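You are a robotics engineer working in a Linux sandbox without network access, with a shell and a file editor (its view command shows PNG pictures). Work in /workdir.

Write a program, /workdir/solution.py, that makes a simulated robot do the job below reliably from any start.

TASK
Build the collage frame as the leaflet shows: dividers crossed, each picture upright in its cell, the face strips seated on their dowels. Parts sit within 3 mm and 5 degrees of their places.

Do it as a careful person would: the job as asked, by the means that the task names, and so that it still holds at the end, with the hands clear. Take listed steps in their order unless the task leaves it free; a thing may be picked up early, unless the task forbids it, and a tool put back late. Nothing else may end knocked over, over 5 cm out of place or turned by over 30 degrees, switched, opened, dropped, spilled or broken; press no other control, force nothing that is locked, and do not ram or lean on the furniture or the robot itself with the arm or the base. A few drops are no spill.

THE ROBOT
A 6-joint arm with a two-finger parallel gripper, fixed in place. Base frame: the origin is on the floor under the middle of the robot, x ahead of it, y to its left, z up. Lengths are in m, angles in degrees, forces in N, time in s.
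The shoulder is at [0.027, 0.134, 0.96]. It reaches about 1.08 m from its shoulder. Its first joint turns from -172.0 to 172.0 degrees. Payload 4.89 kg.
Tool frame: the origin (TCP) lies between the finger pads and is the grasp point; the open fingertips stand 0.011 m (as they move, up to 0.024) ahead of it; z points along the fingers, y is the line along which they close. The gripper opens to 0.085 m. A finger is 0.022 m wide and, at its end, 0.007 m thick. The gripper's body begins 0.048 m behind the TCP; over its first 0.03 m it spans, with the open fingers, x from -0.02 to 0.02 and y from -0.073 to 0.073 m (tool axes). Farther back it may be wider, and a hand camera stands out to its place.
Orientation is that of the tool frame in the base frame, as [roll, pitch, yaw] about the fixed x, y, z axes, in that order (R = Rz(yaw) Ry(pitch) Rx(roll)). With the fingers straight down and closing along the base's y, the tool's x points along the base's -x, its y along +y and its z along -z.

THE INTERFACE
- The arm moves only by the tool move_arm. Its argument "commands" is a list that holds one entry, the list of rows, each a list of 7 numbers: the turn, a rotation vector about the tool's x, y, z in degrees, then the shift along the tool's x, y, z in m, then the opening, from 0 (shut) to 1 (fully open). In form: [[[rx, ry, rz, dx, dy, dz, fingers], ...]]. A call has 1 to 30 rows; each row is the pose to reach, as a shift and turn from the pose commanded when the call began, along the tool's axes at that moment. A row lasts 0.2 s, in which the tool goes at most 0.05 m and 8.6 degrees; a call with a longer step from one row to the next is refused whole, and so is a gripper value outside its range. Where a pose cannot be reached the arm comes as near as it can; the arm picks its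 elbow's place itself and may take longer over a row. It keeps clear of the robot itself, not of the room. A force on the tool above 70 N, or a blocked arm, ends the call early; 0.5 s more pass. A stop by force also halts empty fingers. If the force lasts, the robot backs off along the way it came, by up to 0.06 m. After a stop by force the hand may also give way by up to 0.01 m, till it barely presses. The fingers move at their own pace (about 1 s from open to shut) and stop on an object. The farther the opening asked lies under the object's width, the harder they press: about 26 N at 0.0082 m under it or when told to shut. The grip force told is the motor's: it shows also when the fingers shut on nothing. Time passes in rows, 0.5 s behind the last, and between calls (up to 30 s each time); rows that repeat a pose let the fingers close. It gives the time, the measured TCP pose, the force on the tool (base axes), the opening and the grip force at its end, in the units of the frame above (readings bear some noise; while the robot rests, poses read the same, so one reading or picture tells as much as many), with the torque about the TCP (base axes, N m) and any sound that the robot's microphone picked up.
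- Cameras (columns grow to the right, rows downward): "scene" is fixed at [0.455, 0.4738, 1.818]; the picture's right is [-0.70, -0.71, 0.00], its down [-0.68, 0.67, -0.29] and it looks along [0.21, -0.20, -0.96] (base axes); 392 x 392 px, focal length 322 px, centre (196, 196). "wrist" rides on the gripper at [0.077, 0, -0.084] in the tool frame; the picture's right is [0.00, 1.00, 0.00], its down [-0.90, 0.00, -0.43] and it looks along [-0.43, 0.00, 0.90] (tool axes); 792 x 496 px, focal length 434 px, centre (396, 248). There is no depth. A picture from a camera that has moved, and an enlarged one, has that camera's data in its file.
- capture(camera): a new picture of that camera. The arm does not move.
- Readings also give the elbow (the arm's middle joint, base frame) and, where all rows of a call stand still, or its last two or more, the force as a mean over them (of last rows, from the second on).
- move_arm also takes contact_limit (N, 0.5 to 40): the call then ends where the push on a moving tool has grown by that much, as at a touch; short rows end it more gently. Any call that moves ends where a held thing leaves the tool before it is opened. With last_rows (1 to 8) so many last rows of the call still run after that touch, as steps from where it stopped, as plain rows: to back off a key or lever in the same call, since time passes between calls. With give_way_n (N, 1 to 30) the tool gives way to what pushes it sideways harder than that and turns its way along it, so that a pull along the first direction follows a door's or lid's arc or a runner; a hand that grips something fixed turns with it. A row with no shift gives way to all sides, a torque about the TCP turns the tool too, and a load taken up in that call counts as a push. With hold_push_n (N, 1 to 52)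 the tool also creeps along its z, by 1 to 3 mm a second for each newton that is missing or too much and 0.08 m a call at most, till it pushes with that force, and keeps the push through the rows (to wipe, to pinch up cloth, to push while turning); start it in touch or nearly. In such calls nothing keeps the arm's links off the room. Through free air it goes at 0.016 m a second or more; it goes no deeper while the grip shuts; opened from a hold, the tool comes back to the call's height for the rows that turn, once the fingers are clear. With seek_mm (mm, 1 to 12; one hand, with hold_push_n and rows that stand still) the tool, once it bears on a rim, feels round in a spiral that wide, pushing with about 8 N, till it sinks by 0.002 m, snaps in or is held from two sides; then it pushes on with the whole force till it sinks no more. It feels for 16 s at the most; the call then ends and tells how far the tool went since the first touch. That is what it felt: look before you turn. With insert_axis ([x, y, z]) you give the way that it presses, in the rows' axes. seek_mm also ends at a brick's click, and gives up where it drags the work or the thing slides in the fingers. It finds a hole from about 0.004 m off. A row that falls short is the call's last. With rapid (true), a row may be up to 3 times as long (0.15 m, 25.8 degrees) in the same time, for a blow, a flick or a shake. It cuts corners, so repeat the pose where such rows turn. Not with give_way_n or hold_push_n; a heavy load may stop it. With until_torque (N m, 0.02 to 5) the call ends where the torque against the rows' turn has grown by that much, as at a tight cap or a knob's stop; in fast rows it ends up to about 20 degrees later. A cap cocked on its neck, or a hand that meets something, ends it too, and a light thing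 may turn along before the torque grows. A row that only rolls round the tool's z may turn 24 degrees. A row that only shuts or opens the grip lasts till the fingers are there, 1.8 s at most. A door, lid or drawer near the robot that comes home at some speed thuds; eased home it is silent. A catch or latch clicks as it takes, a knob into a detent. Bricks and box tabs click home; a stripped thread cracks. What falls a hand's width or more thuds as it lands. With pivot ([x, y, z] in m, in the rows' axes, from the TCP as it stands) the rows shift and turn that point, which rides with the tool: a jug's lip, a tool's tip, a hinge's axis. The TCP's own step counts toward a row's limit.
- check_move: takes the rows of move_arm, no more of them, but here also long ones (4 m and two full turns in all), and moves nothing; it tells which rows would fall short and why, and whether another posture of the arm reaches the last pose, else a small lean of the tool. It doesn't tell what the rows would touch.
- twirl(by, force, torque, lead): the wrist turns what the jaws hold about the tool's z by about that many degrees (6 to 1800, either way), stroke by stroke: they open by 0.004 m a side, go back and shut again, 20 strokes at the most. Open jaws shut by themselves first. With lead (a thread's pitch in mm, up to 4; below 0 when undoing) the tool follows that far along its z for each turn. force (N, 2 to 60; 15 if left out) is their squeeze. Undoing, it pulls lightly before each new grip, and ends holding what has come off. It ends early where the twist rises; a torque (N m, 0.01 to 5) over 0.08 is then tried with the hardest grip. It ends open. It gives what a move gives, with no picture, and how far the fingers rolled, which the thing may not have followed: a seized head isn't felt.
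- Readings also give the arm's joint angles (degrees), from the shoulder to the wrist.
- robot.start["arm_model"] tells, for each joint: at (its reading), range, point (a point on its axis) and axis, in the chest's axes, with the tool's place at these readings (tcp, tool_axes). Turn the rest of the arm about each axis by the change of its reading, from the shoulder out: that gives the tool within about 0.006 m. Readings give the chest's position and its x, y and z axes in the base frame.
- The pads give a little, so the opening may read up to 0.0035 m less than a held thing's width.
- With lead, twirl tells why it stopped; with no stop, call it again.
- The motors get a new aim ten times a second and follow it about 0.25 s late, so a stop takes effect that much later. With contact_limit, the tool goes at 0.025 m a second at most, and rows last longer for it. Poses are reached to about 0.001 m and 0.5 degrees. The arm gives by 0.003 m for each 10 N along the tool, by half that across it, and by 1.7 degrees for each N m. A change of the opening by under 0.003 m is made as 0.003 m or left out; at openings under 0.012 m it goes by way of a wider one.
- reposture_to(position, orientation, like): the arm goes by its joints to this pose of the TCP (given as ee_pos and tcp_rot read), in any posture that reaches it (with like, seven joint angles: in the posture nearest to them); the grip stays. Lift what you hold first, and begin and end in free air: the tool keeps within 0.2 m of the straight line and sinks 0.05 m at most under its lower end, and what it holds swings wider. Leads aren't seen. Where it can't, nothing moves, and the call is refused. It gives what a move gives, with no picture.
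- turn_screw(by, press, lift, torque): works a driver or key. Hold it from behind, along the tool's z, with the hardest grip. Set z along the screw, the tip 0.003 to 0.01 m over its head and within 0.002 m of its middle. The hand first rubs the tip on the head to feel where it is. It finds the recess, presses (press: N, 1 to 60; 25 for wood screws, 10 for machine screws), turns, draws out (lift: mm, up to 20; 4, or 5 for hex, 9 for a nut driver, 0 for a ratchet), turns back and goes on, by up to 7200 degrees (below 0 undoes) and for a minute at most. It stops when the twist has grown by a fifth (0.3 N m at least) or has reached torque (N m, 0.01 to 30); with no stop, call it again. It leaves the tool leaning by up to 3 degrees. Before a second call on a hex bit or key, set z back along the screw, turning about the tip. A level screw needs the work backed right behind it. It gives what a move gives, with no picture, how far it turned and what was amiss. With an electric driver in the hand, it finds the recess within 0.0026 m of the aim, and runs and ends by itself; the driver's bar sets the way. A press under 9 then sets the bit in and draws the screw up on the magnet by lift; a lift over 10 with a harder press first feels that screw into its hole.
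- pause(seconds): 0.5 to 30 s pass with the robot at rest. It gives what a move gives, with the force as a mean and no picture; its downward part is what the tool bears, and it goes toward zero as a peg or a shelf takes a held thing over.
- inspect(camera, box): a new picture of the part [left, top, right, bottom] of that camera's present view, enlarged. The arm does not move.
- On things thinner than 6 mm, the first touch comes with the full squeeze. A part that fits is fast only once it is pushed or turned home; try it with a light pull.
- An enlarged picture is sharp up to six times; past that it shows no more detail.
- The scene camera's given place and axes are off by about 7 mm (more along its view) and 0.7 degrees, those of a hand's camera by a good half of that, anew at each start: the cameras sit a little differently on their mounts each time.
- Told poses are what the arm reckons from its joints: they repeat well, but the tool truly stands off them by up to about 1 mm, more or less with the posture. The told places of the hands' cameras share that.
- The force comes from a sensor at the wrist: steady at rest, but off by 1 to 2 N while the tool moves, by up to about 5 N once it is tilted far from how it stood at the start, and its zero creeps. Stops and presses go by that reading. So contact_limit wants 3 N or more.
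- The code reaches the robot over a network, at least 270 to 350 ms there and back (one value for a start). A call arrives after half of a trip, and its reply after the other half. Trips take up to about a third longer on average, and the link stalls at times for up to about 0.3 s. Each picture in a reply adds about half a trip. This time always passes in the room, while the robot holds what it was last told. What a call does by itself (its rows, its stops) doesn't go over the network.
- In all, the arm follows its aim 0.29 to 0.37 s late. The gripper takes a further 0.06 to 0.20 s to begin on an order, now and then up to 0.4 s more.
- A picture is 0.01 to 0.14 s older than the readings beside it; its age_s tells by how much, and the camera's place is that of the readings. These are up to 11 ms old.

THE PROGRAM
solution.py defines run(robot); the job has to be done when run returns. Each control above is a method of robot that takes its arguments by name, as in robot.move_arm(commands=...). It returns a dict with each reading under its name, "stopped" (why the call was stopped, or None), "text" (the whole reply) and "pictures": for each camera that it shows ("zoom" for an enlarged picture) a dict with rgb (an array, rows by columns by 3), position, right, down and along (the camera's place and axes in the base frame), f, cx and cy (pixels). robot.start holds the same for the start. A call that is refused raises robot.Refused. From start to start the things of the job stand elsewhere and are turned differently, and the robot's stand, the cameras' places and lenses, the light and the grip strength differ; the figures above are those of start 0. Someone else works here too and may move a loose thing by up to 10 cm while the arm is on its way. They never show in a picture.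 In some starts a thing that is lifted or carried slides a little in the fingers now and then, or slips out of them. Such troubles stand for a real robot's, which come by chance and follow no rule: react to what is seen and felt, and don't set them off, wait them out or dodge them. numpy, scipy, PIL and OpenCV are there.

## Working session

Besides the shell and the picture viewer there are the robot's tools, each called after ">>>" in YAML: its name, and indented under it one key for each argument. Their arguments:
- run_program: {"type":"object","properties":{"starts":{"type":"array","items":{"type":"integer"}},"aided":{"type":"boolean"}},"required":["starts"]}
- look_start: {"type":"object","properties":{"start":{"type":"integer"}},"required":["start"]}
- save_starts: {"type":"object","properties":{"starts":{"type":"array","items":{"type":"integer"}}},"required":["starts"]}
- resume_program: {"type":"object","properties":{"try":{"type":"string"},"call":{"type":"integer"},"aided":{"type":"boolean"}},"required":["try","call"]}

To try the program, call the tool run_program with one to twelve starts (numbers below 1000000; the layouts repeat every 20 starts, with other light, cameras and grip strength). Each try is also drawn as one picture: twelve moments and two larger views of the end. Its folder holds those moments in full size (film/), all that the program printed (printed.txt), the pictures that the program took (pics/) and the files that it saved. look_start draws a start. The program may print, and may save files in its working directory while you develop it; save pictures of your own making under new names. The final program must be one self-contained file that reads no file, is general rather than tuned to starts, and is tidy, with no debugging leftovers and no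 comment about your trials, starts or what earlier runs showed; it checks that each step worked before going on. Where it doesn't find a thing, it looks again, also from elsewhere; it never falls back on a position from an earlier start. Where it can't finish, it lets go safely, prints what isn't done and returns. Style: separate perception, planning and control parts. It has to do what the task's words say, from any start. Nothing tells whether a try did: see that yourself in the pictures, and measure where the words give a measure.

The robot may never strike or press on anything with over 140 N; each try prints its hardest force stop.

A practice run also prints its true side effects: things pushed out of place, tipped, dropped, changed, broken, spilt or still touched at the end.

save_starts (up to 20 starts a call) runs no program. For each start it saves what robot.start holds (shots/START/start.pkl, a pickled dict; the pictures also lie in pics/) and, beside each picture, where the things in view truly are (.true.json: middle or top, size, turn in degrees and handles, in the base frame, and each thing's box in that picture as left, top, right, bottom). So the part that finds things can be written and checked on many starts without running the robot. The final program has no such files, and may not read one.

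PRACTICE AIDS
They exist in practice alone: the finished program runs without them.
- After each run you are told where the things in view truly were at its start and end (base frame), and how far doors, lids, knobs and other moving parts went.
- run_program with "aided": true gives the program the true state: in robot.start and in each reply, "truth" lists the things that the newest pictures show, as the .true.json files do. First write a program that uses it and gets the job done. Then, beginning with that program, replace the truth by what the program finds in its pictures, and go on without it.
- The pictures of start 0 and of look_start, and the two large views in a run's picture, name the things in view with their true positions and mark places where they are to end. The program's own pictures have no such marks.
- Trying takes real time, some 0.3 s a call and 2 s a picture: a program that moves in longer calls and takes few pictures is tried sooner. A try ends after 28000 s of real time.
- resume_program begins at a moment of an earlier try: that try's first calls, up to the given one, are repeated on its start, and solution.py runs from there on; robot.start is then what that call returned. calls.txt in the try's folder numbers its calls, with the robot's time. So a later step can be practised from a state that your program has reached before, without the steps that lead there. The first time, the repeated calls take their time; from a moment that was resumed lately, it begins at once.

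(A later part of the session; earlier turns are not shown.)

View /workdir/tmp/m316.png

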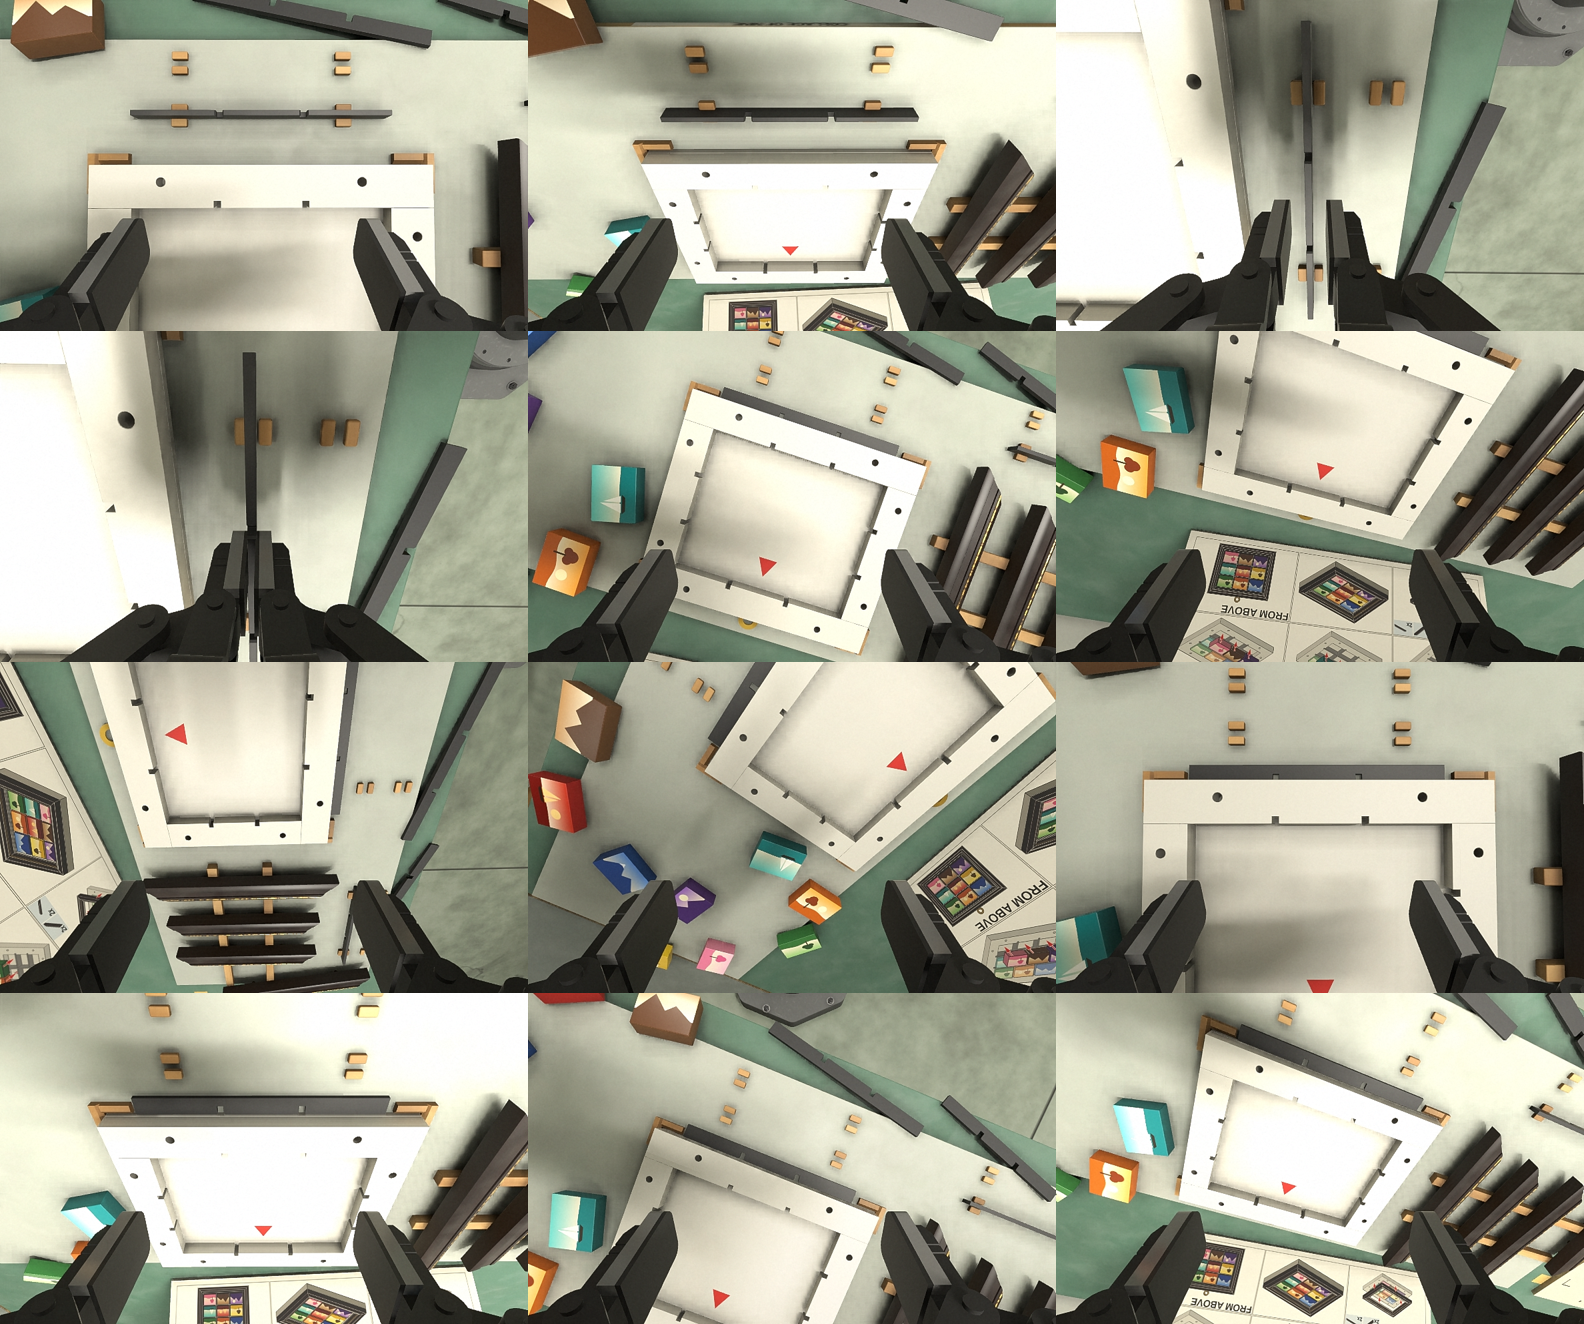

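```bash
cd /workdir && cat dev/p4c_grasp.py
```

```text
# ======================================================================================
# Planning: grasps
# ======================================================================================

@dataclass(frozen=True)
class Handling:
    """How one family of parts is held and put in (mm)."""

    depths: tuple       # of the fingertips below the part's top, the best first
    plays: tuple        # between each pad and the part on the way down
    end_margin: float   # how far from its end the middle of the pads must stay
    end_in_view: float  # how far its end should lie beyond the hand camera, along the tool's x
    hover: float        # above its seat, while it is lined up
    aside: float        # outward of its seat, while it is measured
    let_go: float       # the most that it may be above its seat when the fingers open
    looseness: float    # its play in its seat, as a multiple of a divider's
    via: tuple = ()     # (y, z) from its seat on the way down, to pass its neighbours' mitres


HANDLING = {"divider": Handling((10, 8, 6), (6, 3.5, 2), 12, 1, 17, 12, 1, 1.0),
            "block": Handling((7, 5.5), (8, 5, 3), 12, 0, 21, 0, 10, 1.7),
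            "strip": Handling((12.5, 11), (7, 4, 2.5), 35, 9, 21, 33, 4, 2.0, ((-3, 21), (-3, 12), (0, 12)))}
SIDE_ROOM = 1.5 * MM    # between the open fingers and what is beside them
PLAIN_GRASP = 6.0       # a grasp that costs more is only used to put the part down for a better one
MOST_LEAN = 74          # degrees of the fingers from straight down, near the table
TOPPLE_TILTS = (18, 21, 25)     # degrees above level that tip over a divider standing on a pad
RESTING_TILT = 7                # at which it neither tips nor slides
PITCHES = (0, 8, -8, 16, -16, 25, -25, 35, 45, 60)
SIDE_DEPTHS = {"divider": (6, 3), "block": (12, 8), "strip": (20, 17)}

# The corners of the ways that a part may be drawn (mm along and across it): a little to any side, or out of a lane.
SHORT_SLIDES = [[far * turn(Z, way)[:3, 0]] for far in (6, 10, 14, 20, 30) for way in (90, -90, 0, 180, 45, -45, 135, -135)]
LANE_SLIDES = [[aside * Y, aside * Y + way * far * X] if aside else [way * far * X]
               for aside in (0, 3, -3, 6, -6, 9, -9) for far in (40, 60, 80, 100) for way in both(1)]

# How a part may be let go on its way to upright, the best first. It falls onto the nearest face from there.
STOPOVERS = {"divider": [turn(X, roll) for roll in (0, 90, -90, 135, -135)],
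             "block": [np.eye(4)] + [turn(axis, way * tilt) for tilt in (15, 30, 90, 100) for axis in (X, Y) for way in both(1)],
             "strip": [turn(X, roll) for roll in (0, 12, -12, 24, -24, 32, -32, 40, -40, 90, 104, 110, 115, 180)]}


@dataclass
class Grasp:
    hold: np.ndarray    # the tool in the part's axes
    width: float
    opening: float
    cost: float = 0.0
    depth: float = np.inf


def grip_box(kind, inward):
    """Middle and size of what the pads close on, and the depths to go to. An upturned strip offers its narrow underside."""
    if kind.family == "strip" and inward[2] > 0:
        return DOWEL_Y * MM * Y, kind.size - 6 * MM * Y, (6, 4.5)
    return np.zeros(3), kind.size, HANDLING[kind.family].depths if inward[2] else SIDE_DEPTHS[kind.family]


def make_hold(kind, inward, closing, depth, offset, pitch):
    """The tool's pose in the part's axes, with the fingertips this deep under the face that they pass."""
    along, (middle, size, _) = np.cross(closing, inward), grip_box(kind, inward)
    tips = pose(np.column_stack([along, closing, inward]), middle + offset * along + (depth - abs(inward @ size) / 2) * inward)
    return tips @ turn(Y, pitch) @ shift(z=-fingertip(abs(closing @ size)))


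def lowest_axis(p):
    """That of a part's axes which points down the most."""
    return min((X, -X, Y, -Y, Z, -Z), key=lambda axis: p[2, :3] @ axis)


def top_of(part):
    """The middle of that side of a part which is up."""
    return apply(part.pose, -lowest_axis(part.pose) * part.kind.size / 2)


def seats_of(place):
    return [place.seat, place.seat @ turn(Z, 180)] if place.kind.family == "divider" else [place.seat]


class GraspPlanner(Planner):
    """Chooses how to take a part, and how to bring it to its place."""

    def grasps(self, kind, inward, centred=False, pitches=PITCHES):
        """The ways to take a part with the fingers pointing about along one of its axes, the best first."""
        handling, found = HANDLING[kind.family], []
        _, size, depths = grip_box(kind, inward)
        for closing in (X, -X, Y, -Y, Z, -Z):
            width, reach = abs(closing @ size), abs(np.cross(closing, inward) @ size) / 2
            if closing @ inward or width > 0.06:
                continue
            best = max(reach - self.optics.mount[0, 3] - handling.end_in_view * MM, -0.008) * (inward[2] < 0 and reach > 0.03)
            offsets = [x for x in best + spread(0.12, 0.008) if abs(x) < max(reach - handling.end_margin * MM, MM)]
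            if kind.family == "strip" and closing[2]:
                offsets = [x for x in offsets if np.abs(kind.marks - x).min() > 0.017]
            offsets = (0, -0.004, 0.004) if centred else offsets
            for (deep, depth), (tight, play), offset, pitch in itertools.product(
                    enumerate(depths), enumerate(handling.plays), offsets, pitches):
                cost = deep + 1.2 * tight + abs(pitch) / 5 + max(offset - best, 4 * (best - offset)) / 0.016
                found.append((cost, closing, depth * MM, offset, pitch, width, width + 2 * play * MM))
        for cost, closing, depth, offset, pitch, width, opening in sorted(found, key=lambda g: g[0]):
            yield Grasp(make_hold(kind, inward, closing, depth, offset, pitch), width, opening, cost, depth)

    def plain_grasps(self, part):
        """The grasps from above that are good enough to bring a part to its place."""
        upright = lean_of(part.pose[:3, 2]) < 55
        return itertools.takewhile(lambda grasp: upright and grasp.cost < PLAIN_GRASP, self.grasps(part.kind, -Z))

    def can_hold(self, p, grasp, obstacles, margin=SIDE_ROOM):
        """Whether the hand has room at a part at p and on its way there. The margin may be less below the fingers."""
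        tool, hand = p @ grasp.hold, hand_points(grasp.opening + 2 * (SIDE_ROOM - margin))
        return (self.room(tool, hand, obstacles) >= margin and self.room(tool, hand_points(grasp.width), obstacles) > 0
                and self.room(tool @ shift(z=-APPROACH), hand, obstacles) >= margin
                and self.kinematics.joints(shift(0.004, 0, 0.06) @ tool) is not None)

    def difficulty(self, part):
        """The cost of the best plain grasp that the part offers where it lies; it is high if there is none."""
        obstacles = self.bench.obstacles(part)
        costs = (grasp.cost for grasp in self.plain_grasps(part) if self.can_hold(part.pose, grasp, obstacles))
        return next(costs, PLAIN_GRASP + lean_of(part.pose[:3, 2]) // 55)

    def release_height(self, kind, seat, hold, width, obstacles):
        """The least height above its seat at which the hand has room with this part; None if it is too high."""
        tool = self.bench.case @ seat @ hold
        hand = np.vstack([hand_points(width), hand_points(width + RELEASE)])
        if self.kinematics.joints(shift(0.004, 0, 0.06) @ tool) is None:
            return None
        heights = np.arange(0, HANDLING[kind.family].let_go + 0.1, 0.5) * MM
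        if self.room(raised(tool, heights[-1]), hand, obstacles) < 0.6 * MM:
            return None
        return next(h for h in heights if self.room(raised(tool, h), hand, obstacles) >= 0.6 * MM)

    def direct_grasp(self, part, place, obstacles):
        """(grasp, seat) to bring the part straight to its place, or None."""
        best, least = None, PLAIN_GRASP
        for grasp in itertools.takewhile(lambda g: g.cost < least, self.plain_grasps(part)):
            if not self.can_hold(part.pose, grasp, obstacles):
                continue
            tight = 3 - min(self.room(part.pose @ grasp.hold, hand_points(grasp.opening), obstacles) / MM, 3)
            for seat in seats_of(place):
                height = self.release_height(part.kind, seat, grasp.hold, grasp.width, obstacles)
                if height is not None:
                    rolls = [self.kinematics.joints(p @ grasp.hold)[5] for p in (part.pose, self.bench.case @ seat)]
                    cost = grasp.cost + tight + 0.1 * height / MM + np.abs(rolls).sum() / 400
                    if cost < least:
                        best, least = (grasp, seat), cost
        return best

    def free_spots(self, part, stance, obstacles):
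        """Poses in this stance with room around, the nearest first.

        A strip goes on the rails, a flat divider across the case, where it can be gripped deeply, and all else on the mat."""
        kind, body = part.kind, np.vstack([solid.corners for solid in part.kind.body])
        stance, room = raised(stance, -apply(stance, body)[:, 2].min()), 0.004
        if kind.family == "strip":
            spots = [shift(0, y * MM, RAIL_TOP) @ turn(Z, way) @ stance for y in range(200, 385, 12) for way in (0, 180)]
        elif lies_flat(kind, stance):
            spots = [shift(0, y * MM) @ turn(Z, way) @ stance for y in (0, 61, -61) for way in (0, 180)]
        else:
            spots = [shift(x * MM, y * MM, MAT) @ turn(Z, way) @ stance for way in range(0, 360, 45)
                     for x in range(-165, 76, 24) for y in range(-390, 391, 30)]
            spots, room = [p for p in spots if np.all(np.abs(apply(p, body)[:, :2] + (0.035, 0)) < (0.155, 0.42))], 0.012
        spots = [self.bench.case @ spot for spot in spots]
        spots.sort(key=lambda p: np.linalg.norm(p[:3, 3] - part.pose[:3, 3]) + np.abs(p[:3, 0] - part.pose[:3, 0]).sum() / 20)
        return [p for p in spots if obstacles.clearance(apply(p, kind.shape.outline) + room * Z, room) > 0.95 * room]

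    def parking(self, part, place, grasp, spots, obstacles):
        """One of the spots at which the part can be let go with this grasp, and taken well again; or None."""
        grasp = replace(grasp, opening=grasp.width + RELEASE)
        for drop in (0.0, 2 * MM, 4 * MM):
            for p in itertools.islice((p for p in spots[:150] if self.can_hold(raised(p, drop), grasp, obstacles, 0.6 * MM)), 30):
                if lean_of(p[:3, 2]) > 1 or self.direct_grasp(replace(part, pose=p), place, obstacles):
                    return raised(p, drop)
        return None

    def detour(self, part, place, obstacles):
        """(grasp, spot) to put the part down in a better stance or where there is more room; or None."""
        kind = part.kind
        options = list(self.grasps(kind, lowest_axis(part.pose)))
        possible = lru_cache(None)(lambda k: self.can_hold(part.pose, options[k], obstacles, 0.6 * MM))
        for stance in (s for s in STOPOVERS[kind.family] if lean_of(s[:3, 2]) < lean_of(part.pose[:3, 2]) + 20):
            lowest = apply(stance, kind.shape.corners)[:, 2].min() - (0.016 if kind.family == "strip" else 0.003)
            clear = (k for k, g in enumerate(options) if lean_of(-(stance @ g.hold)[:3, 2]) < MOST_LEAN
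                     and apply(stance @ g.hold, hand_points(g.width))[:, 2].min() > lowest and possible(k))
            chosen = [options[k] for k in itertools.islice(clear, 0, 56, 2)]
            spots = self.free_spots(part, stance, obstacles) if chosen else []
            for grasp in chosen:
                spot = self.parking(part, place, grasp, spots, obstacles)
                if spot is not None:
                    return grasp, spot
        return None

    def slanted_grasp(self, part, obstacles):
        """A grasp across the corners, or a very shallow one, of a part that offers no other; or None."""
        corners, options = np.vstack([solid.corners for solid in part.kind.body]), []
        for roll in (0, 15, -15, 30, -30, 44, -44):
            squares = self.grasps(part.kind, lowest_axis(part.pose @ turn(X, roll)))
            for square, deeper in itertools.product(itertools.islice(squares, 600), (0.0, 0.003, 0.006) if roll else (-0.0025,)):
                hold = turn(X, roll) @ square.hold
                across = apply(inverse(hold), corners)[:, 1]
                width, cost = np.ptp(across), square.cost + abs(roll) / 15 - deeper / 0.002
                if square.depth + deeper > 2.9 * MM:
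                    hold = hold @ shift(0, across.min() + width / 2, deeper)
                    options.append(Grasp(hold, width, width + square.opening - square.width, cost))
        options.sort(key=lambda grasp: grasp.cost)
        return next((grasp for grasp in options if self.can_hold(part.pose, grasp, obstacles, 0.6 * MM)), None)

    def edge_grasp(self, part, obstacles):
        """A grasp across the middle of a divider that lies flat, with the fingertips well past it; or None."""
        if not lies_flat(part.kind, part.pose):
            return None
        options = self.grasps(part.kind, lowest_axis(part.pose), centred=True, pitches=(0,))
        options = [grasp for grasp in options if grasp.depth > 5 * MM and self.can_hold(part.pose, grasp, obstacles)]
        return min(options, key=lambda g: g.cost + abs(self.kinematics.joints(part.pose @ g.hold)[5]) / 400, default=None)

    def upswing(self, held):
        """How to swing the fingers up till a divider, held by its edges, would topple towards the palm; or None.

        Gives a function for the tool's pose at a tilt above level. The divider's lower edge comes onto the lower pad."""
        obstacles, points, way = self.bench.obstacles(), hand_points(0.024, held), np.sign(held.pose[1, 2])
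        for x, height, y, pointing in itertools.product((-0.08, -0.13, -0.18), np.arange(0.17, 0.36, 0.02),
                                                        (0.28, -0.25, 0.0), (135, 120, 150, -135, 105)):
            point = apply(self.bench.case, (x, y, MAT + height))
            start = shift(*point) @ hand_turn(heading_of(point - self.kinematics.base) + pointing - 90 * way)

            def tilted(tilt):
                return start @ turn(X, -way * (90 + tilt))

            if all(self.room(tilted(tilt), points, obstacles, 0.02) >= 0.02 for tilt in range(max(TOPPLE_TILTS), -91, -5)):
                return tilted
        return None

    def drawing_pose(self, part, move, obstacles):
        """Where the shut fingers can press on a part and have room all through this shift; or None."""
        top, heading = top_of(part), turn(Z, heading_of(part.pose[:3, 0]))
        path = polyline([np.eye(4), move], 0.005)
        for aside, lead, twist in itertools.product((0, 2.5, -2.5, 5, -5), (0, 3), (0, 180, 90, 270)):
            spot = top + (aside * heading[:3, 1] + lead * unit(move[:3, 3])) * MM
            tool = shift(*spot) @ heading @ hand_turn(twist) @ shift(z=-fingertip(0))
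            if all(self.room(p @ tool, hand_points(0), obstacles) > 1.5 * MM for p in (np.eye(4), *path)):
                return tool
        return None

    def slide_out(self, part, obstacles):
        """(tool, move) to draw a hemmed-in part along the first leg of a way to where it can be gripped; or None.

        A divider that stands on its head is laid flat by this. A lane guides a part that grazes it lengthwise."""
        top, heading = top_of(part), turn(Z, heading_of(part.pose[:3, 0]))
        outline, across = apply(raised(part.pose, 2 * MM), part.kind.shape.outline), heading[:3, 1]
        for slides, graze, centred in ((SHORT_SLIDES, 0.0, True), (LANE_SLIDES, 2 * MM, False)):
            options = list(self.grasps(part.kind, lowest_axis(part.pose), centred, pitches=(0,)))
            core = outline - np.outer(np.clip((outline - top) @ across, -graze, graze), across)
            for corners in slides:
                moves = [shift(*corner) for corner in apply(heading, corners) * MM]
                if (apply(inverse(self.bench.case) @ moves[-1], top)[0] > TABLE_FRONT + 0.012
                        and all(obstacles.clearance(apply(p, core)) >= 0 for p in polyline([np.eye(4), *moves], 0.005))
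                        and any(self.can_hold(moves[-1] @ part.pose, grasp, obstacles, 0.6 * MM) for grasp in options)):
                    tool = self.drawing_pose(part, moves[0], obstacles)
                    if tool is not None:
                        return tool, moves[0]
        return None
```

```bash
cd /workdir && cat dev/p7_build.py
```

```text
# ======================================================================================
# Control: handling the parts
# ======================================================================================

# Where to aim (mm along and across a divider, degrees) when it has not gone in at the first try.
NUDGES = np.array([(0, 0, 0), (0, 0, 0), (0.5, 0, 0), (-0.5, 0, 0), (0, 0.35, 0), (0, -0.35, 0),
                   (0, 0, 0.2), (0, 0, -0.2), (1, 0, 0), (-1, 0, 0)])


def height_above(kind, p, seat):
    """How far the highest corner of a part at p is above where it would be in its seat."""
    return (apply(p, kind.shape.corners) - apply(seat, kind.shape.corners))[:, 2].max()


def misfit(kind, p, seat):
    """How far the underside of a part at p lies beside its seat, in units of what is good enough."""
    ends = np.array([(x, 0, -1) for x in both(1)]) * kind.size / 2
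    if kind.family == "strip":
        ends = np.array([(x, DOWEL_Y * MM, -(9 + DOWEL_LENGTH) * MM) for x in kind.marks])
    return np.max(np.abs(apply(inverse(seat) @ p, ends) - ends)[:, :2] / (0.3 * MM, 0.24 * MM))


class Handler(Scout):
    """Picks parts up, turns them over and puts them down."""

    @property
    def carried(self):
        """The held part, with its pose in the base frame."""
        return replace(self.held, pose=self.arm.tool @ self.held.pose)

    def check_hold(self):
        """Measures how the part sits in the fingers. Returns the view."""
        view = self.look()
        fit = track_held(view, self.held)
        if fit.quality < 0.45:
            raise Mishap(f"the {self.held.name} is not in the fingers as it should be")
        self.held.pose = inverse(view.tool) @ fit.pose
        return view

    def check_picture(self, view):
        """Makes sure that a block in the fingers shows the picture that it was taken for, and the right way up."""
        part, doubt = read_block([view], self.carried.pose) or (None, 0.0)
        if doubt < -1.0 and (part.picture is not self.held.picture or gap(part.pose, self.carried.pose)[1] > 90):
            self.held = replace(part, pose=inverse(view.tool) @ part.pose)
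            raise Mishap("the block in the fingers is not what it was taken for")

    def check_lying(self, part):
        """Makes sure that the part still lies where it was seen, and measures it once more."""
        fit = track_part(self.look(), part, self.bench.solids(part))
        if fit.quality < 0.25 or gap(fit.pose, part.pose)[0] > 3 * MM:
            raise Mishap(f"the {part.name} has moved")
        part.pose = fit.pose

    def pick(self, part, grasp, *other_widths):
        arm = self.arm
        self.travel(part.pose @ grasp.hold @ shift(z=-APPROACH))
        arm.set_opening(grasp.opening)
        self.check_lying(part)
        tool, deeper = part.pose @ grasp.hold, 3 * MM if grasp.depth < 4 * MM else 0.0
        arm.settle(tool @ shift(z=-APPROACH))
        if arm.feel(tool @ shift(z=deeper), limit=4.0):
            if (inverse(tool) @ arm.tool)[2, 3] < -2 * MM:
                raise Mishap(f"the fingers met something on their way to the {part.name}")
            arm.move(raised(arm.aim, MM))
        self.bench.loose.remove(part)
        if not arm.close_on(grasp.width, *other_widths):
            self.bench.refuted.append(part)
            raise Mishap(f"the fingers did not close on the {part.name}")
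        self.held = replace(part, pose=inverse(grasp.hold))
        arm.move(raised(arm.aim, 0.025), step=0.006)

    def release(self):
        """Lets go and draws the fingers back."""
        self.held = None
        self.arm.set_opening(min(self.arm.width + RELEASE, FULL_OPENING))
        self.arm.move(self.arm.aim @ shift(z=-0.03), step=0.008)

    def lower(self, spot, deeper=0.0):
        """Brings the held part down to this pose, or till it touches."""
        tool = spot @ inverse(self.held.pose)
        self.travel(raised(tool, 0.02))
        self.arm.feel(raised(tool, -deeper), limit=5.0, step=0.0025)

    def put_down(self, spot):
        self.lower(spot, deeper=3 * MM if np.abs(spot[2, :3]).max() > 0.999 else 0.0)
        self.bench.loose.append(self.carried)
        self.release()

    def parking(self, place):
        """A spot at which to put the held part down as it is held, if possible upright."""
        part, obstacles = self.carried, self.bench.obstacles()
        grasp = Grasp(inverse(self.held.pose), self.arm.width, self.arm.width + RELEASE)
        for stance in (s for s in STOPOVERS[part.kind.family] if lean_of(-(s @ grasp.hold)[:3, 2]) < MOST_LEAN):
            spot = self.planner.parking(part, place, grasp, self.planner.free_spots(part, stance, obstacles), obstacles)
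            if spot is not None:
                return spot
        raise Mishap(f"found no room to put the {part.name} down")

    def stand_up(self, part, place, grasp):
        """Takes a flat divider by its edges, lets it topple onto a pad, grips its faces and stands it on the mat."""
        arm, kind = self.arm, part.kind
        self.pick(part, grasp)
        tilted = self.planner.upswing(self.held)
        if tilted is None:
            raise Mishap(f"found no room to turn the {part.name}")
        path = [tilted(tilt) for tilt in np.linspace(-90, RESTING_TILT, 20)]
        self.travel(path[0])
        arm.follow(path)
        for peak in TOPPLE_TILTS:
            arm.set_opening(kind.size[2] + 4 * MM)
            arm.follow([tilted(peak - short) for short in (11, 7, 4, 2, 1, 0, 0, 6, 12)] + path[-1:] * 2)
            toppled = arm.close_on(kind.size[1])
            if toppled or not arm.spans(kind.size[2]):
                break
        arm.follow(path[::-1])
        if not toppled:
            arm.close_on(kind.size[2])
            raise Mishap(f"the {part.name} did not topple in the fingers")
        self.held.pose = inverse(make_hold(kind, -Z, Y, 0.014, 0.0, 0.0))
        self.lower(self.parking(place), deeper=5 * MM)
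        arm.move(raised(arm.aim, MM))
        arm.set_opening(kind.size[1] + RELEASE)
        arm.close_on(kind.size[1])
        self.bench.loose.append(self.carried)
        self.release()

    def slide(self, part, tool, move):
        """Draws a part along under the shut fingers."""
        arm = self.arm
        self.travel(raised(tool, APPROACH))
        self.check_lying(part)
        arm.set_opening(0.0)
        if not arm.feel(raised(tool, -0.005), limit=4.0):
            raise Mishap(f"the fingers did not meet the {part.name}")
        arm.follow(straight(arm.aim, move @ arm.aim, 0.0015), hold_push_n=6.0)
        part.pose = move @ part.pose
        arm.move(raised(arm.aim, APPROACH), step=0.008)

    def free_hand(self, place):
        """Puts down whatever is in the fingers, and takes the hand up."""
        if self.held and self.arm.grip:
            try:
                self.arm.move(raised(self.arm.aim, 0.02), step=0.006)
                self.put_down(self.parking(place))
            except Mishap:
                if self.arm.grip:
                    self.arm.feel(raised(self.arm.aim, self.bench.case[2, 3] + TABLE - self.arm.aim[2, 3]), step=0.005)
        self.release()
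        self.arm.move(self.planner.aloft(self.arm.aim, hand_points(FULL_OPENING)))
        self.arm.set_opening(FULL_OPENING)


# ======================================================================================
# Control: building
# ======================================================================================

TRIES = 18  # for each place; turning a part over takes some of them, and a search of the whole bench three


class Builder(Handler):
    """Takes the parts one by one and puts them in their places."""

    def level_on_rim(self, beside):
        """Presses the held divider on the rim beside its slots, which levels it and tells how deep it is held."""
        arm, on_rim, load = self.arm, raised(beside, -FLOOR), self.arm.force[2]
        stopped = arm.feel(raised(on_rim, -0.005) @ inverse(self.held.pose), limit=7.0, step=0.0025)
        if not stopped and arm.force[2] < load + 3.0:
            raise Mishap(f"the {self.held.name} did not meet the rim")
        self.held.pose = inverse(arm.tool) @ raised(arm.tool @ self.held.pose, (on_rim - arm.tool @ self.held.pose)[2, 3])
        arm.move(raised(arm.aim, 0.01), step=0.005)

    def insert(self, place, seat):
        """Lines the held part up over its seat and lowers it in."""
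        arm, kind, handling = self.arm, place.kind, HANDLING[place.kind.family]
        hover, aside = handling.hover * MM, shift(y=-handling.aside * MM)
        for x, y, yaw in NUDGES * handling.looseness:
            self.travel(raised(self.bench.case @ seat @ aside, hover + 0.009) @ inverse(self.held.pose))
            if kind.family == "divider":
                self.level_on_rim(self.bench.case @ seat @ aside)
            self.measure_case([self.check_hold()], [self.carried])
            hold, target = inverse(self.held.pose), self.bench.case @ seat @ shift(x * MM, y * MM) @ turn(Z, yaw)
            release = self.planner.release_height(kind, seat, hold, arm.width, self.bench.obstacles())
            if release is None:
                break
            if not arm.line_up(raised(target, hover) @ hold, lambda tool: misfit(kind, tool @ self.held.pose, target)):
                via = [shift(*target[:3, :3] @ (0, y * MM, z * MM - hover)) @ arm.aim for y, z in handling.via]
                arm.feel(raised(arm.aim, release - hover), limit=6.0, step=0.002, via=via)
            if height_above(kind, arm.tool @ self.held.pose, target) < (handling.let_go + 1.5) * MM:
                return self.release()
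            arm.move(raised(arm.aim, hover + 0.009 - (arm.tool @ self.held.pose - target)[2, 3]), step=0.006)
        raise Mishap(f"the {place.name} did not go in")

    def press(self, place):
        """Pushes a part home with the shut fingers. Returns how far it is then felt to stand above its seat."""
        arm, kind, target = self.arm, place.kind, self.bench.target(place)
        spots = {"divider": [(x, 0) for x in both(0.055)], "block": [(0, 0)]}.get(kind.family)
        arm.set_opening(0.0)
        obstacles, felt = self.bench.obstacles(), []
        for x, y in spots or [(x, DOWEL_Y * MM) for x in kind.marks]:
            top = shift(*apply(target, (x, y, kind.size[2] / 2)))
            tools = [top @ hand_turn(heading_of(target[:3, 0]) + way) @ shift(z=-fingertip(0)) for way in (0, 180, 90, 270)]
            tools = [tool for tool in tools if self.planner.room(raised(tool, 0.012), hand_points(0), obstacles) > 0]
            for tool in sorted(tools, key=lambda t: gap(t, arm.tool)[1])[:1]:
                self.travel(raised(tool, 0.018))
                arm.feel(raised(tool, -0.012), limit=12.0 if spots else 30.0, step=0.003)
                felt.append(abs(arm.tool - tool)[2, 3])
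                arm.move(raised(tool, 0.03))
        return max(felt, default=np.inf)

    def seat_height(self, place):
        """Looks how far the part stands above its seat; infinite if it is not there."""
        self.arm.set_opening(FULL_OPENING)
        views = self.look_closely(self.bench.target(place))
        self.measure_case(views, [Part(place.kind, self.bench.target(place))])
        target = self.bench.target(place)
        fit = track_seated(views, Part(place.kind, target), self.bench.solids())
        beside = np.linalg.norm((fit.pose - target)[:2, 3])
        return height_above(place.kind, fit.pose, target) if fit.quality > 0.4 and beside < 3 * MM else np.inf

    def confirm(self, place):
        """Checks that the part is home, and presses it if it is not quite."""
        height = self.seat_height(place)
        if 1.5 * MM < height < 0.012:
            felt = self.press(place)
            height = self.seat_height(place) - (1.5 * MM if felt < 1.2 * MM else 0.0)
        place.filled = height < 2.4 * MM
        if not place.filled:
            place.doubts += 1
            self.bench.loose.append(Part(place.kind, self.bench.target(place), place.picture))
            raise Mishap(f"the {place.name} is not seated")

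    def advance(self, place):
        """Gets a part into this place, or else into a stance from which that can be done."""
        self.arm.set_opening(FULL_OPENING)
        part = self.find(place)
        obstacles = self.bench.obstacles(part)
        home = any(np.less(gap(part.pose, self.bench.case @ seat), (4 * MM, 10)).all() for seat in seats_of(place))
        if home and place.doubts % 3 != 2:
            self.bench.loose.remove(part)
            self.confirm(place)
        elif plan := self.planner.direct_grasp(part, place, obstacles):
            self.pick(part, plan[0])
            view = self.check_hold()
            if place.picture:
                self.check_picture(view)
            self.insert(place, plan[1])
            self.confirm(place)
        elif grasp := self.planner.edge_grasp(part, obstacles):
            self.stand_up(part, place, grasp)
        elif plan := self.planner.detour(part, place, obstacles):
            self.pick(part, plan[0])
            self.put_down(plan[1])
        elif plan := self.planner.slide_out(part, obstacles):
            self.slide(part, *plan)
        elif grasp := self.planner.slanted_grasp(part, obstacles):
            self.pick(part, grasp, *part.kind.size[1:])     # it may turn square to the pads
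            self.put_down(self.parking(place))
        else:
            place.doubts = 0
            raise Mishap(f"found no way to take the {part.name}")

    def recover(self, place):
        """Frees the hand and looks at what has become of the things around it."""
        spot = self.arm.tool[:3, 3] + 0.02 * self.arm.tool[:3, 2]
        self.free_hand(place)
        self.search_around(np.r_[spot[:2], self.bench.case[2, 3] + FLOOR])

    def do_step(self, places):
        """Fills the places of one step of the leaflet. Returns whether they are all filled."""
        tries = dict.fromkeys(places, 0)

        def order(place):
            return tries[place] // 5, min(map(self.awkwardness, filter(place.takes, self.bench.loose)), default=99)

        while waiting := [place for place in places if not place.filled and tries[place] < TRIES]:
            place = min(waiting, key=order)
            tries[place] += 1 if any(map(place.takes, self.bench.loose)) else 3
            try:
                self.advance(place)
            except Mishap as mishap:
                print(f"{place.name}: {mishap}")
                with suppress(Mishap):
                    self.recover(place)
        return all(place.filled for place in places)

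    def build(self):
        self.look_round()
        for _, places in itertools.groupby(self.bench.places, key=lambda place: place.step):
            if not self.do_step(list(places)):
                break

    def finish(self):
        """Takes the hand well clear of the bench and tells what is left undone."""
        undone = [place for place in self.bench.places if not place.filled]
        with suppress(Mishap):
            self.free_hand(undone[0] if undone else None)
            self.travel(shift(*self.bench.case[:3, 3] + (-0.2, 0, 0.25)) @ hand_turn())
        print("Not done: " + ", ".join(place.name for place in undone) if undone else "The frame is built.")


def run(robot):
    builder = Builder(robot)
    try:
        builder.build()
    except Mishap as mishap:
        print(mishap)
    finally:
        builder.finish()
```

```bash
cd /workdir && cat dev/p4b_route.py dev/p2b_kit.py; sed -n 1,110p dev/p3c_find.py; ls tmp/*.py dev/*.py
```

```text
@lru_cache(maxsize=None)
def hand_outline(millimetres):
    """Points along the hand's edges at this opening, in the tool's axes."""
    return np.vstack([Shape(finger_solids(millimetres * MM)).outline, Shape(PALM, spacing=12 * MM).outline])


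def hand_points(width, held=None):
    points = hand_outline(int(round(width / MM)))
    return points if held is None else np.vstack([points, apply(held.pose, held.kind.shape.outline)])


WRIST_RADIUS = 0.068    # of the room that each of the wrist's joints takes up
SIGHT_TILT = 15.5       # degrees between the fingers and the middle of the camera's unobstructed field
TRAVEL_HEIGHT = 0.028   # of the lowest point of hand and load, above the case's rim
APPROACH = 0.04         # the last, guarded stretch of the way to a part
RELEASE = 0.008         # how much wider than a part the fingers open to let go of it


class Planner:
    """Finds poses and routes that the arm can reach without touching anything."""

    def __init__(self, start, optics, bench):
        self.kinematics, self.optics, self.bench = Kinematics(start), optics, bench

    def room(self, tool, points, obstacles, enough=0.01):
        """The clearance of these points of the tool, and of the wrist; -1 out of reach."""
        angles = self.kinematics.joints(tool)
        if angles is None:
            return -1.0
        wrist = obstacles.clearance(self.kinematics.forward(angles)[1], WRIST_RADIUS + enough) - WRIST_RADIUS
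        return min(obstacles.clearance(apply(tool, points), enough), wrist)

    def viewpoint(self, point, distance, heading, tilt):
        """A free pose that looks at the point, as nearly as may be from the side asked for."""
        obstacles, hand = self.bench.obstacles(), hand_points(FULL_OPENING)
        changes = itertools.product(range(-180, 180, 15), range(-12, 49, 6), (0, 0.04, 0.08))
        for swing, lean, back in sorted(changes, key=lambda c: abs(c[0]) / 4 + abs(c[1]) + 300 * c[2]):
            tool = hand_turn(heading + swing, tilt + lean - SIGHT_TILT)
            sight = self.optics.mount[:3, 3] + (distance + back) * turn(Y, -SIGHT_TILT)[:3, 2]
            tool[:3, 3] = point - tool[:3, :3] @ sight
            if self.room(tool, hand, obstacles, 0.03) >= 0.03 and self.kinematics.joints(shift(0.01) @ tool) is not None:
                return tool
        return None

    def aloft(self, tool, points):
        """The pose above, at which it is safe to travel. It is drawn in a little where the arm's reach ends."""
        above = raised(tool, max(self.bench.case[2, 3] + TRAVEL_HEIGHT - apply(tool, points)[:, 2].min(), 0.0))
        options = (shift(-back * MM) @ above for back in (0, 4, 8, 12, 16))
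        return next((p for p in options if self.kinematics.joints(p) is not None), above)

    def sweep(self, a, b):
        """Poses along a straight line, turning the way that the joints allow; None if out of reach."""
        first, last = self.kinematics.joints(a), self.kinematics.joints(b)
        if first is None or last is None:
            return None
        for count in range(int(gap(a, b)[0] / 0.035) + 1, 200):
            path = [pose(self.kinematics.forward(first + (last - first) * share)[0][:3, :3], blend(a, b, share)[:3, 3])
                    for share in np.linspace(0, 1, count + 1)]
            if max(gap(p, q)[1] for p, q in zip(path, path[1:])) < 7.5:
                return path[1:]
        return None

    def route(self, start, goal, points):
        """Poses that lead up, across and down to the goal; None if there is no way."""
        obstacles, up, over = self.bench.obstacles(), self.aloft(start, points), self.aloft(goal, points)
        middle = self.sweep(up, over)
        if middle is None:
            return None
        middle = middle[(len(middle) - 1) // 2]
        for back, rise in ((0, 0), (0, 0.03), (0.08, 0), (0.08, 0.04), (0.16, 0.03), (0.16, 0.1), (0.05, 0.2)):
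            via = self.aloft(shift(-back, 0, rise) @ middle, points)
            legs = [self.sweep(up, via), self.sweep(via, over)] if back or rise else [self.sweep(up, over)]
            if all(legs) and all(self.room(tool, points, obstacles, 0.004) >= 0.004 for leg in legs for tool in leg):
                return straight(start, up, 0.015) + sum(legs, []) + straight(over, goal, 0.02)
        return None


def straight(a, b, step):
    """Poses from a (left out) to b, this far apart."""
    distance, angle = gap(a, b)
    count = int(np.ceil(max(distance / step, angle / 6) - 1e-3))
    return [blend(a, b, (k + 1) / count) for k in range(count)]


def polyline(corners, step):
    """Poses from the first corner (left out) through the others, at most this far apart."""
    return [p for a, b in zip(corners, corners[1:]) for p in straight(a, b, step) + [b]]
@dataclass(frozen=True)
class Picture:
    """A picture block: the hue of its ground and sides, and the skyline that parts ground from sky."""

    name: str
    hue: float
    skyline: tuple


MOUNTAINS = ((-26, -3), (-14, 14), (0, -1), (9, 7), (26, -6))
HILLS = ((-26, -9), (-14, -9.5), (10, -6), (26, -8.5))
SEA = ((-26, -5.5), (26, -5.5))

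# The leaflet's last panel, row by row from the arrow's side and from left to right.
LEAFLET = [[Picture("blue", 222, MOUNTAINS), Picture("orange", 21, HILLS), Picture("green", 122, HILLS)],
           [Picture("yellow", 48, HILLS), Picture("red", 2, SEA), Picture("teal", 185, SEA)],
           [Picture("purple", 261, MOUNTAINS), Picture("brown", 23, MOUNTAINS), Picture("pink", 335, HILLS)]]
PICTURES = [picture for row in LEAFLET for picture in row]


@dataclass(eq=False)
class Part:
    kind: Kind
    pose: np.ndarray
    picture: Picture = None
    merit: float = 1.0      # how well it fitted the pictures when it was found

    @property
    def name(self):
        return f"{self.picture.name} picture" if self.picture else self.kind.name

    @property
    def solids(self):
        return self.kind.shape.at(self.pose)


@dataclass(eq=False)
class Place:
    """Where a part belongs, in the case's axes."""

    step: int
    kind: Kind
    seat: np.ndarray
    picture: Picture = None
    filled: bool = False
    doubts: int = 0     # how often a part in it was seen not to be seated

    @property
    def name(self):
        return Part(self.kind, self.seat, self.picture).name

    def takes(self, part):
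        return part.kind is self.kind and part.picture is self.picture


def leaflet_places():
    """All places, in the order of the leaflet's steps."""
    places = [Place(2, LONG_DIVIDER, shift(x * MM, 0, FLOOR + 7 * MM) @ turn(Z, -90)) for x in (SLOT_X, -SLOT_X)]
    places += [Place(3, SHORT_DIVIDER, shift(0, y * MM, FLOOR + 7 * MM)) for y in both(SLOT_Y)]
    pitch_x, pitch_y = (SLOT_X + 2 + 72) / 2 * MM, (SLOT_Y + 2 + 90) / 2 * MM
    for r, row in enumerate(LEAFLET):
        places += [Place(4 + r, BLOCK, shift((1 - r) * pitch_x, (1 - c) * pitch_y, FLOOR + 9 * MM) @ turn(Z, -90), picture)
                   for c, picture in enumerate(row)]
    for kind, reach, heading in ((LONG_STRIP, 87, 90), (LONG_STRIP, 87, -90), (SHORT_STRIP, 105, 0), (SHORT_STRIP, 105, 180)):
        places.append(Place(7, kind, turn(Z, heading) @ shift(0, -reach * MM, 9 * MM)))
    return places


RAIL_X, RAIL_Y = 35, (160, 420)
TABLE_FRONT = -239 * MM


def fixture_solids():
    """The table, the mat with its rails, holders and corner stops, and what lies beside it, in the case's axes."""
    solids = [box((-200, 130), both(430), (-40, -20)), box((-135, 130), (490, 680), (-40, -17)),
              box((-198, -168), (495, 665), (-40, -5)), box((TABLE_FRONT / MM, 600), (-900, 1200), (-200, -29))]
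    solids += [box((x - 6, x + 6), RAIL_Y, (-20, -9)) for x in both(RAIL_X)]
    holders = [(x, y) for x in (-140, -180) for y in both(62)] + [(x, y) for x in (-150, -185) for y in (218, 342)]
    solids += [box((x + s * 3, x + s * 10), (y - 6, y + 6), (-20, -14)) for x, y in holders for s in both(1)]
    for a, b in itertools.product(both(1), both(1)):
        solids += [box((a * 103, a * 110), (b * 95, b * 128), (-20, -14)),
                   box((a * 78, a * 110), (b * 121, b * 128), (-20, -14))]
    return solids


FIXTURE = fixture_solids()
BENCH_X, BENCH_Y = (-0.26, 0.30), (-0.60, 0.66)
LEAFLET_WIDTH = 420


def leaning_card(foot, y):
    return Solid(np.array([(x, side, z) for side in y for x, z in ((foot, -29), (foot + 127, 245), (600, 245), (600, -29))]) * MM)


# The room that the leaflet, and the card beside it, may take up behind the mat.
LEAFLET_ROOM, CARD_ROOM = leaning_card(140, (-300, 320)), leaning_card(170, (520, 1000))


@dataclass
class Bench:
    """What the robot believes to be on the table."""

    case: np.ndarray
    places: list = field(default_factory=leaflet_places)
    loose: list = field(default_factory=list)
    refuted: list = field(default_factory=list)     # parts that were not there on a closer look
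    leaflet: Solid = None                           # once it has been found

    def target(self, place):
        return self.case @ place.seat

    def built(self):
        return [Part(place.kind, self.target(place), place.picture) for place in self.places if place.filled]

    def parts(self, without=None):
        return [part for part in self.loose if part is not without] + self.built()

    def solids(self, without=None):
        """Everything that stands high enough to hide a part."""
        return CASE.at(self.case) + [solid for part in self.parts(without) for solid in part.solids]

    def supports(self, without=None):
        fixture, hollows = ([solid.moved(self.case) for solid in solids] for solids in (FIXTURE, HOLLOWS))
        return Obstacles(fixture + self.solids(without), hollows)

    def obstacles(self, without=None):
        cards = [self.leaflet or LEAFLET_ROOM.moved(self.case), CARD_ROOM.moved(self.case)]
        return Obstacles(cards + self.supports(without).solids)

    def missing(self):
        """The open places for which no loose part is known."""
        spare, places = list(self.loose), []
        for place in self.places:
            part = next((part for part in spare if place.takes(part)), None)
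            if part and not place.filled:
                spare.remove(part)
            elif not place.filled:
                places.append(place)
        return places


# ======================================================================================
# Perception: finding the loose parts
# ======================================================================================

CELL = 2 * MM
FAINT_FIT, GOOD_FIT, SURE_FIT = 0.42, 0.58, 0.85


def top_view(views, layer, bench, level, left_out):
    """A layer of the views, averaged on a level plane of the bench, with some known parts left out."""
    x, y = np.meshgrid(np.arange(*BENCH_X, CELL), np.arange(*BENCH_Y, CELL))
    points = apply(bench.case, np.stack([x, y, np.full_like(x, level)], -1))
    known = [solid for part in left_out for solid in part.solids]
    total, weight = np.zeros(x.shape, np.float32), np.zeros(x.shape, np.float32)
    for view in views:
        pixels = view.project(points)
        seen = sample(view.clear * (1 - view.silhouette(known, grow=2)), pixels)
        total += seen * sample(cv2.blur(getattr(view, layer), (2, 2)), pixels)
        weight += seen
    if bench.leaflet:
        total[bench.leaflet.distances(points) < 0] = 0.0
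    return total / np.maximum(weight, 1.0)


def bench_pose(bench, pixel, level, heading):
    x, y = np.array([BENCH_X[0], BENCH_Y[0]]) + np.asarray(pixel) * CELL
    return bench.case @ shift(x, y, level) @ turn(Z, heading)


def find_leaflet(views, bench):
    """The room that the leaflet takes up, from where its white foot meets the green table; or None."""
    table = ramp(top_view(views, "greenness", bench, TABLE, ()), 0.0, 0.07)
    grid, found = np.stack(np.meshgrid(spread(0.09, CELL), spread(0.24, CELL)), -1), []
    for heading in spread(16, 0.5):
        behind, along = np.moveaxis(grid @ turn(Z, heading)[:2, :2], -1, 0) / MM
        beyond, foot, front = np.abs(along) - LEAFLET_WIDTH / 2, np.abs(behind - 7) < 7, np.abs(behind + 5) < 5
        green = (front & (beyond < 0), foot & (np.abs(beyond - 10) < 10))
        white = (foot & (beyond < 0), foot & (np.abs(beyond + 10) < 10))
        scores = cv2.filter2D(table, -1, sum(g / g.sum() - w / w.sum() for g, w in zip(green, white)))
        _, score, _, pixel = cv2.minMaxLoc(scores * (np.arange(*BENCH_X, CELL) > 0.13))
        found.append((score, bench_pose(bench, pixel, 0.0, heading)))
    score, p = max(found, key=lambda f: f[0])
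    return leaning_card(-6, both(LEAFLET_WIDTH / 2 + 8)).moved(p) if score > 1.3 else None


def bar_seeds(image, length, width, flank, count):
    """The best places of a dark bar in a top view, each as (strength, pixel, heading)."""
    side = int(np.hypot(*image.shape))
    long, wide, far = int(length / CELL), max(int(width / CELL), 2), int(flank / CELL)
    found = []
    for heading in np.arange(0, 180, 2.0):
        matrix = cv2.getRotationMatrix2D((image.shape[1] / 2, image.shape[0] / 2), heading, 1.0)
        matrix[:, 2] += (side - np.array(image.shape[::-1])) / 2
        turned = cv2.warpAffine(image, matrix, (side, side))
        inside, beyond = cv2.blur(turned, (long | 1, wide | 1)), cv2.blur(turned, (7, wide | 1))
        score = (inside - 0.4 * (np.roll(inside, far, 0) + np.roll(inside, -far, 0))
                 - 0.1 * (np.roll(beyond, long // 2 + 7, 1) + np.roll(beyond, -long // 2 - 7, 1)))
        for _ in range(count):
            _, strength, _, (column, row) = cv2.minMaxLoc(score)
            if strength < 0.25:
                break
            found.append((strength, cv2.invertAffineTransform(matrix) @ (column, row, 1), heading))
            score[max(row - far, 0):row + far, max(column - long // 2, 0):column + long // 2] = 0
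    seeds = []
    for seed in sorted(found, key=lambda s: -s[0]):
        offsets = [((seed[1] - pixel) @ [1, 1j] * np.exp(-1j * np.radians(heading)), seed[2] - heading)
                   for _, pixel, heading in seeds]
        if not any(abs(o.real) < long / 2 and abs(o.imag) < far and abs(np.sin(np.radians(a))) < 0.4 for o, a in offsets):
            seeds.append(seed)
    return seeds[:count]


def notch_support(view, kind, p, others):
    """Evidence for a divider's way up: what shows through its notches is lighter or darker than the wood beside them."""
    points = np.array([(x + dx * MM, 0, kind.notch_side * z * MM)
                       for x in kind.marks for dx in both(0.8) for z in (2.5, 3.5, 4.5, 5.5)])
    seen = (view.shows(apply(p, points)) & ~hidden(view.eye, apply(p, points), others, until=0.98)
            & ~hidden(apply(inverse(p), view.eye), points, kind.shape.solids, margin=0.6 * MM, until=np.inf))
    notch, *flanks = (np.log(sample(view.brightness, view.project(apply(p, points + x * MM * X))) + 10) for x in (0, -5, 5))
    contrast = np.maximum(notch - np.maximum(*flanks), np.minimum(*flanks) - notch)
    return np.sum(3 * ramp(contrast, 0.04, 0.2) - 1.5, where=seen)


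def bead_support(view, kind, p, others):
    """Evidence for a strip's way up: its gilt bead and its dowels are in sight where they should be."""
    reach = kind.size[0] / 2 - 0.03
    points = [(x, (BEAD[0] + 0.4) * MM, (BEAD[1] + 0.5) * MM) for x in np.linspace(-reach, reach, 40)]
    points = np.array(points + [(x, DOWEL_Y * MM, z * MM) for x in kind.marks for z in np.linspace(-17, -12, 8)])
    seen = (view.shows(apply(p, points)) & ~hidden(view.eye, apply(p, points), others, until=0.98)
            & ~hidden(apply(inverse(p), view.eye), points, kind.body, margin=0.2 * MM))
    return np.sum(2.5 * view.gold(apply(p, points)) - 1, where=seen)


def facing(views, kind, p, most):
    """Those views that show the most of a part at p, the nearer ones first."""
    points = apply(p, kind.shape.outline[::5])
    shares = [view.shows(points).mean() / np.sqrt(np.linalg.norm(view.eye - p[:3, 3])) for view in views]
    return [views[k] for k in np.argsort(shares)[::-1][:most] if shares[k] > 0.25]


def settled(part, supports):
    """1 if the part touches what it lies on, down to 0.5 if it floats or is sunk in."""
    rest = supports.clearance(apply(part.pose, part.kind.shape.outline))
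    return 0.5 + 0.5 * ramp(abs(rest), 6 * MM, 2 * MM)


def propped(kind, p, supports):
    """The pose that a bar at a level pose p takes on what is below it, which may prop up one of its ends."""
    x = np.linspace(-0.5, 0.5, 40) * kind.size[0]
    z = supports.tops(apply(p, np.outer(x, X)))
dev/ba0.py
dev/build.py
dev/collect.py
dev/d_collect.py
dev/d_exp.py
dev/d_lane.py
dev/d_log.py
dev/d_res244.py
dev/ev.py
dev/fitprof.py
dev/lib.py
dev/mini.py
dev/mont.py
dev/p0_head.py
dev/p1_pose.py
dev/p2_shapes.py
dev/p2b_kit.py
dev/p3a_view.py
dev/p3b_fit.py
dev/p3c_find.py
dev/p3d_track.py
dev/p4_kin.py
dev/p4b_route.py
dev/p4c_grasp.py
dev/p5_arm.py
dev/p6_job.py
dev/p7_build.py
dev/rect.py
dev/t_find.py
dev/t_held.py
dev/t_plan.py
dev/tmp_arm.py
tmp/a.py
tmp/e1.py
tmp/e2.py
tmp/e3.py
tmp/e4.py
tmp/e5.py
tmp/e6.py
tmp/e7.py
tmp/ed.py
tmp/lib_old.py
tmp/p3c_old.py
tmp/sol_026.py
tmp/solution_final_a.py
tmp/solution_final_b.py
tmp/stat_seat.py
tmp/t35.py
tmp/t38.py
tmp/t72.py
tmp/t72b.py
tmp/t92.py
tmp/t96.py
tmp/t_244.py
tmp/t_div.py
tmp/t_ends.py
tmp/t_find_old.py
tmp/t_flip.py
tmp/t_flip2.py
tmp/t_h2.py
tmp/t_home.py
tmp/t_lane.py
tmp/t_leaf.py
tmp/t_leaf2.py
tmp/t_mc.py
tmp/t_mem.py
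tmp/t_notch.py
tmp/t_panel.py
tmp/t_route.py
tmp/t_strips.py
tmp/t_up.py
tmp/t_yaw.py
tmp/t_yaw2.py
tmp/tidy.py
tmp/x.py
```

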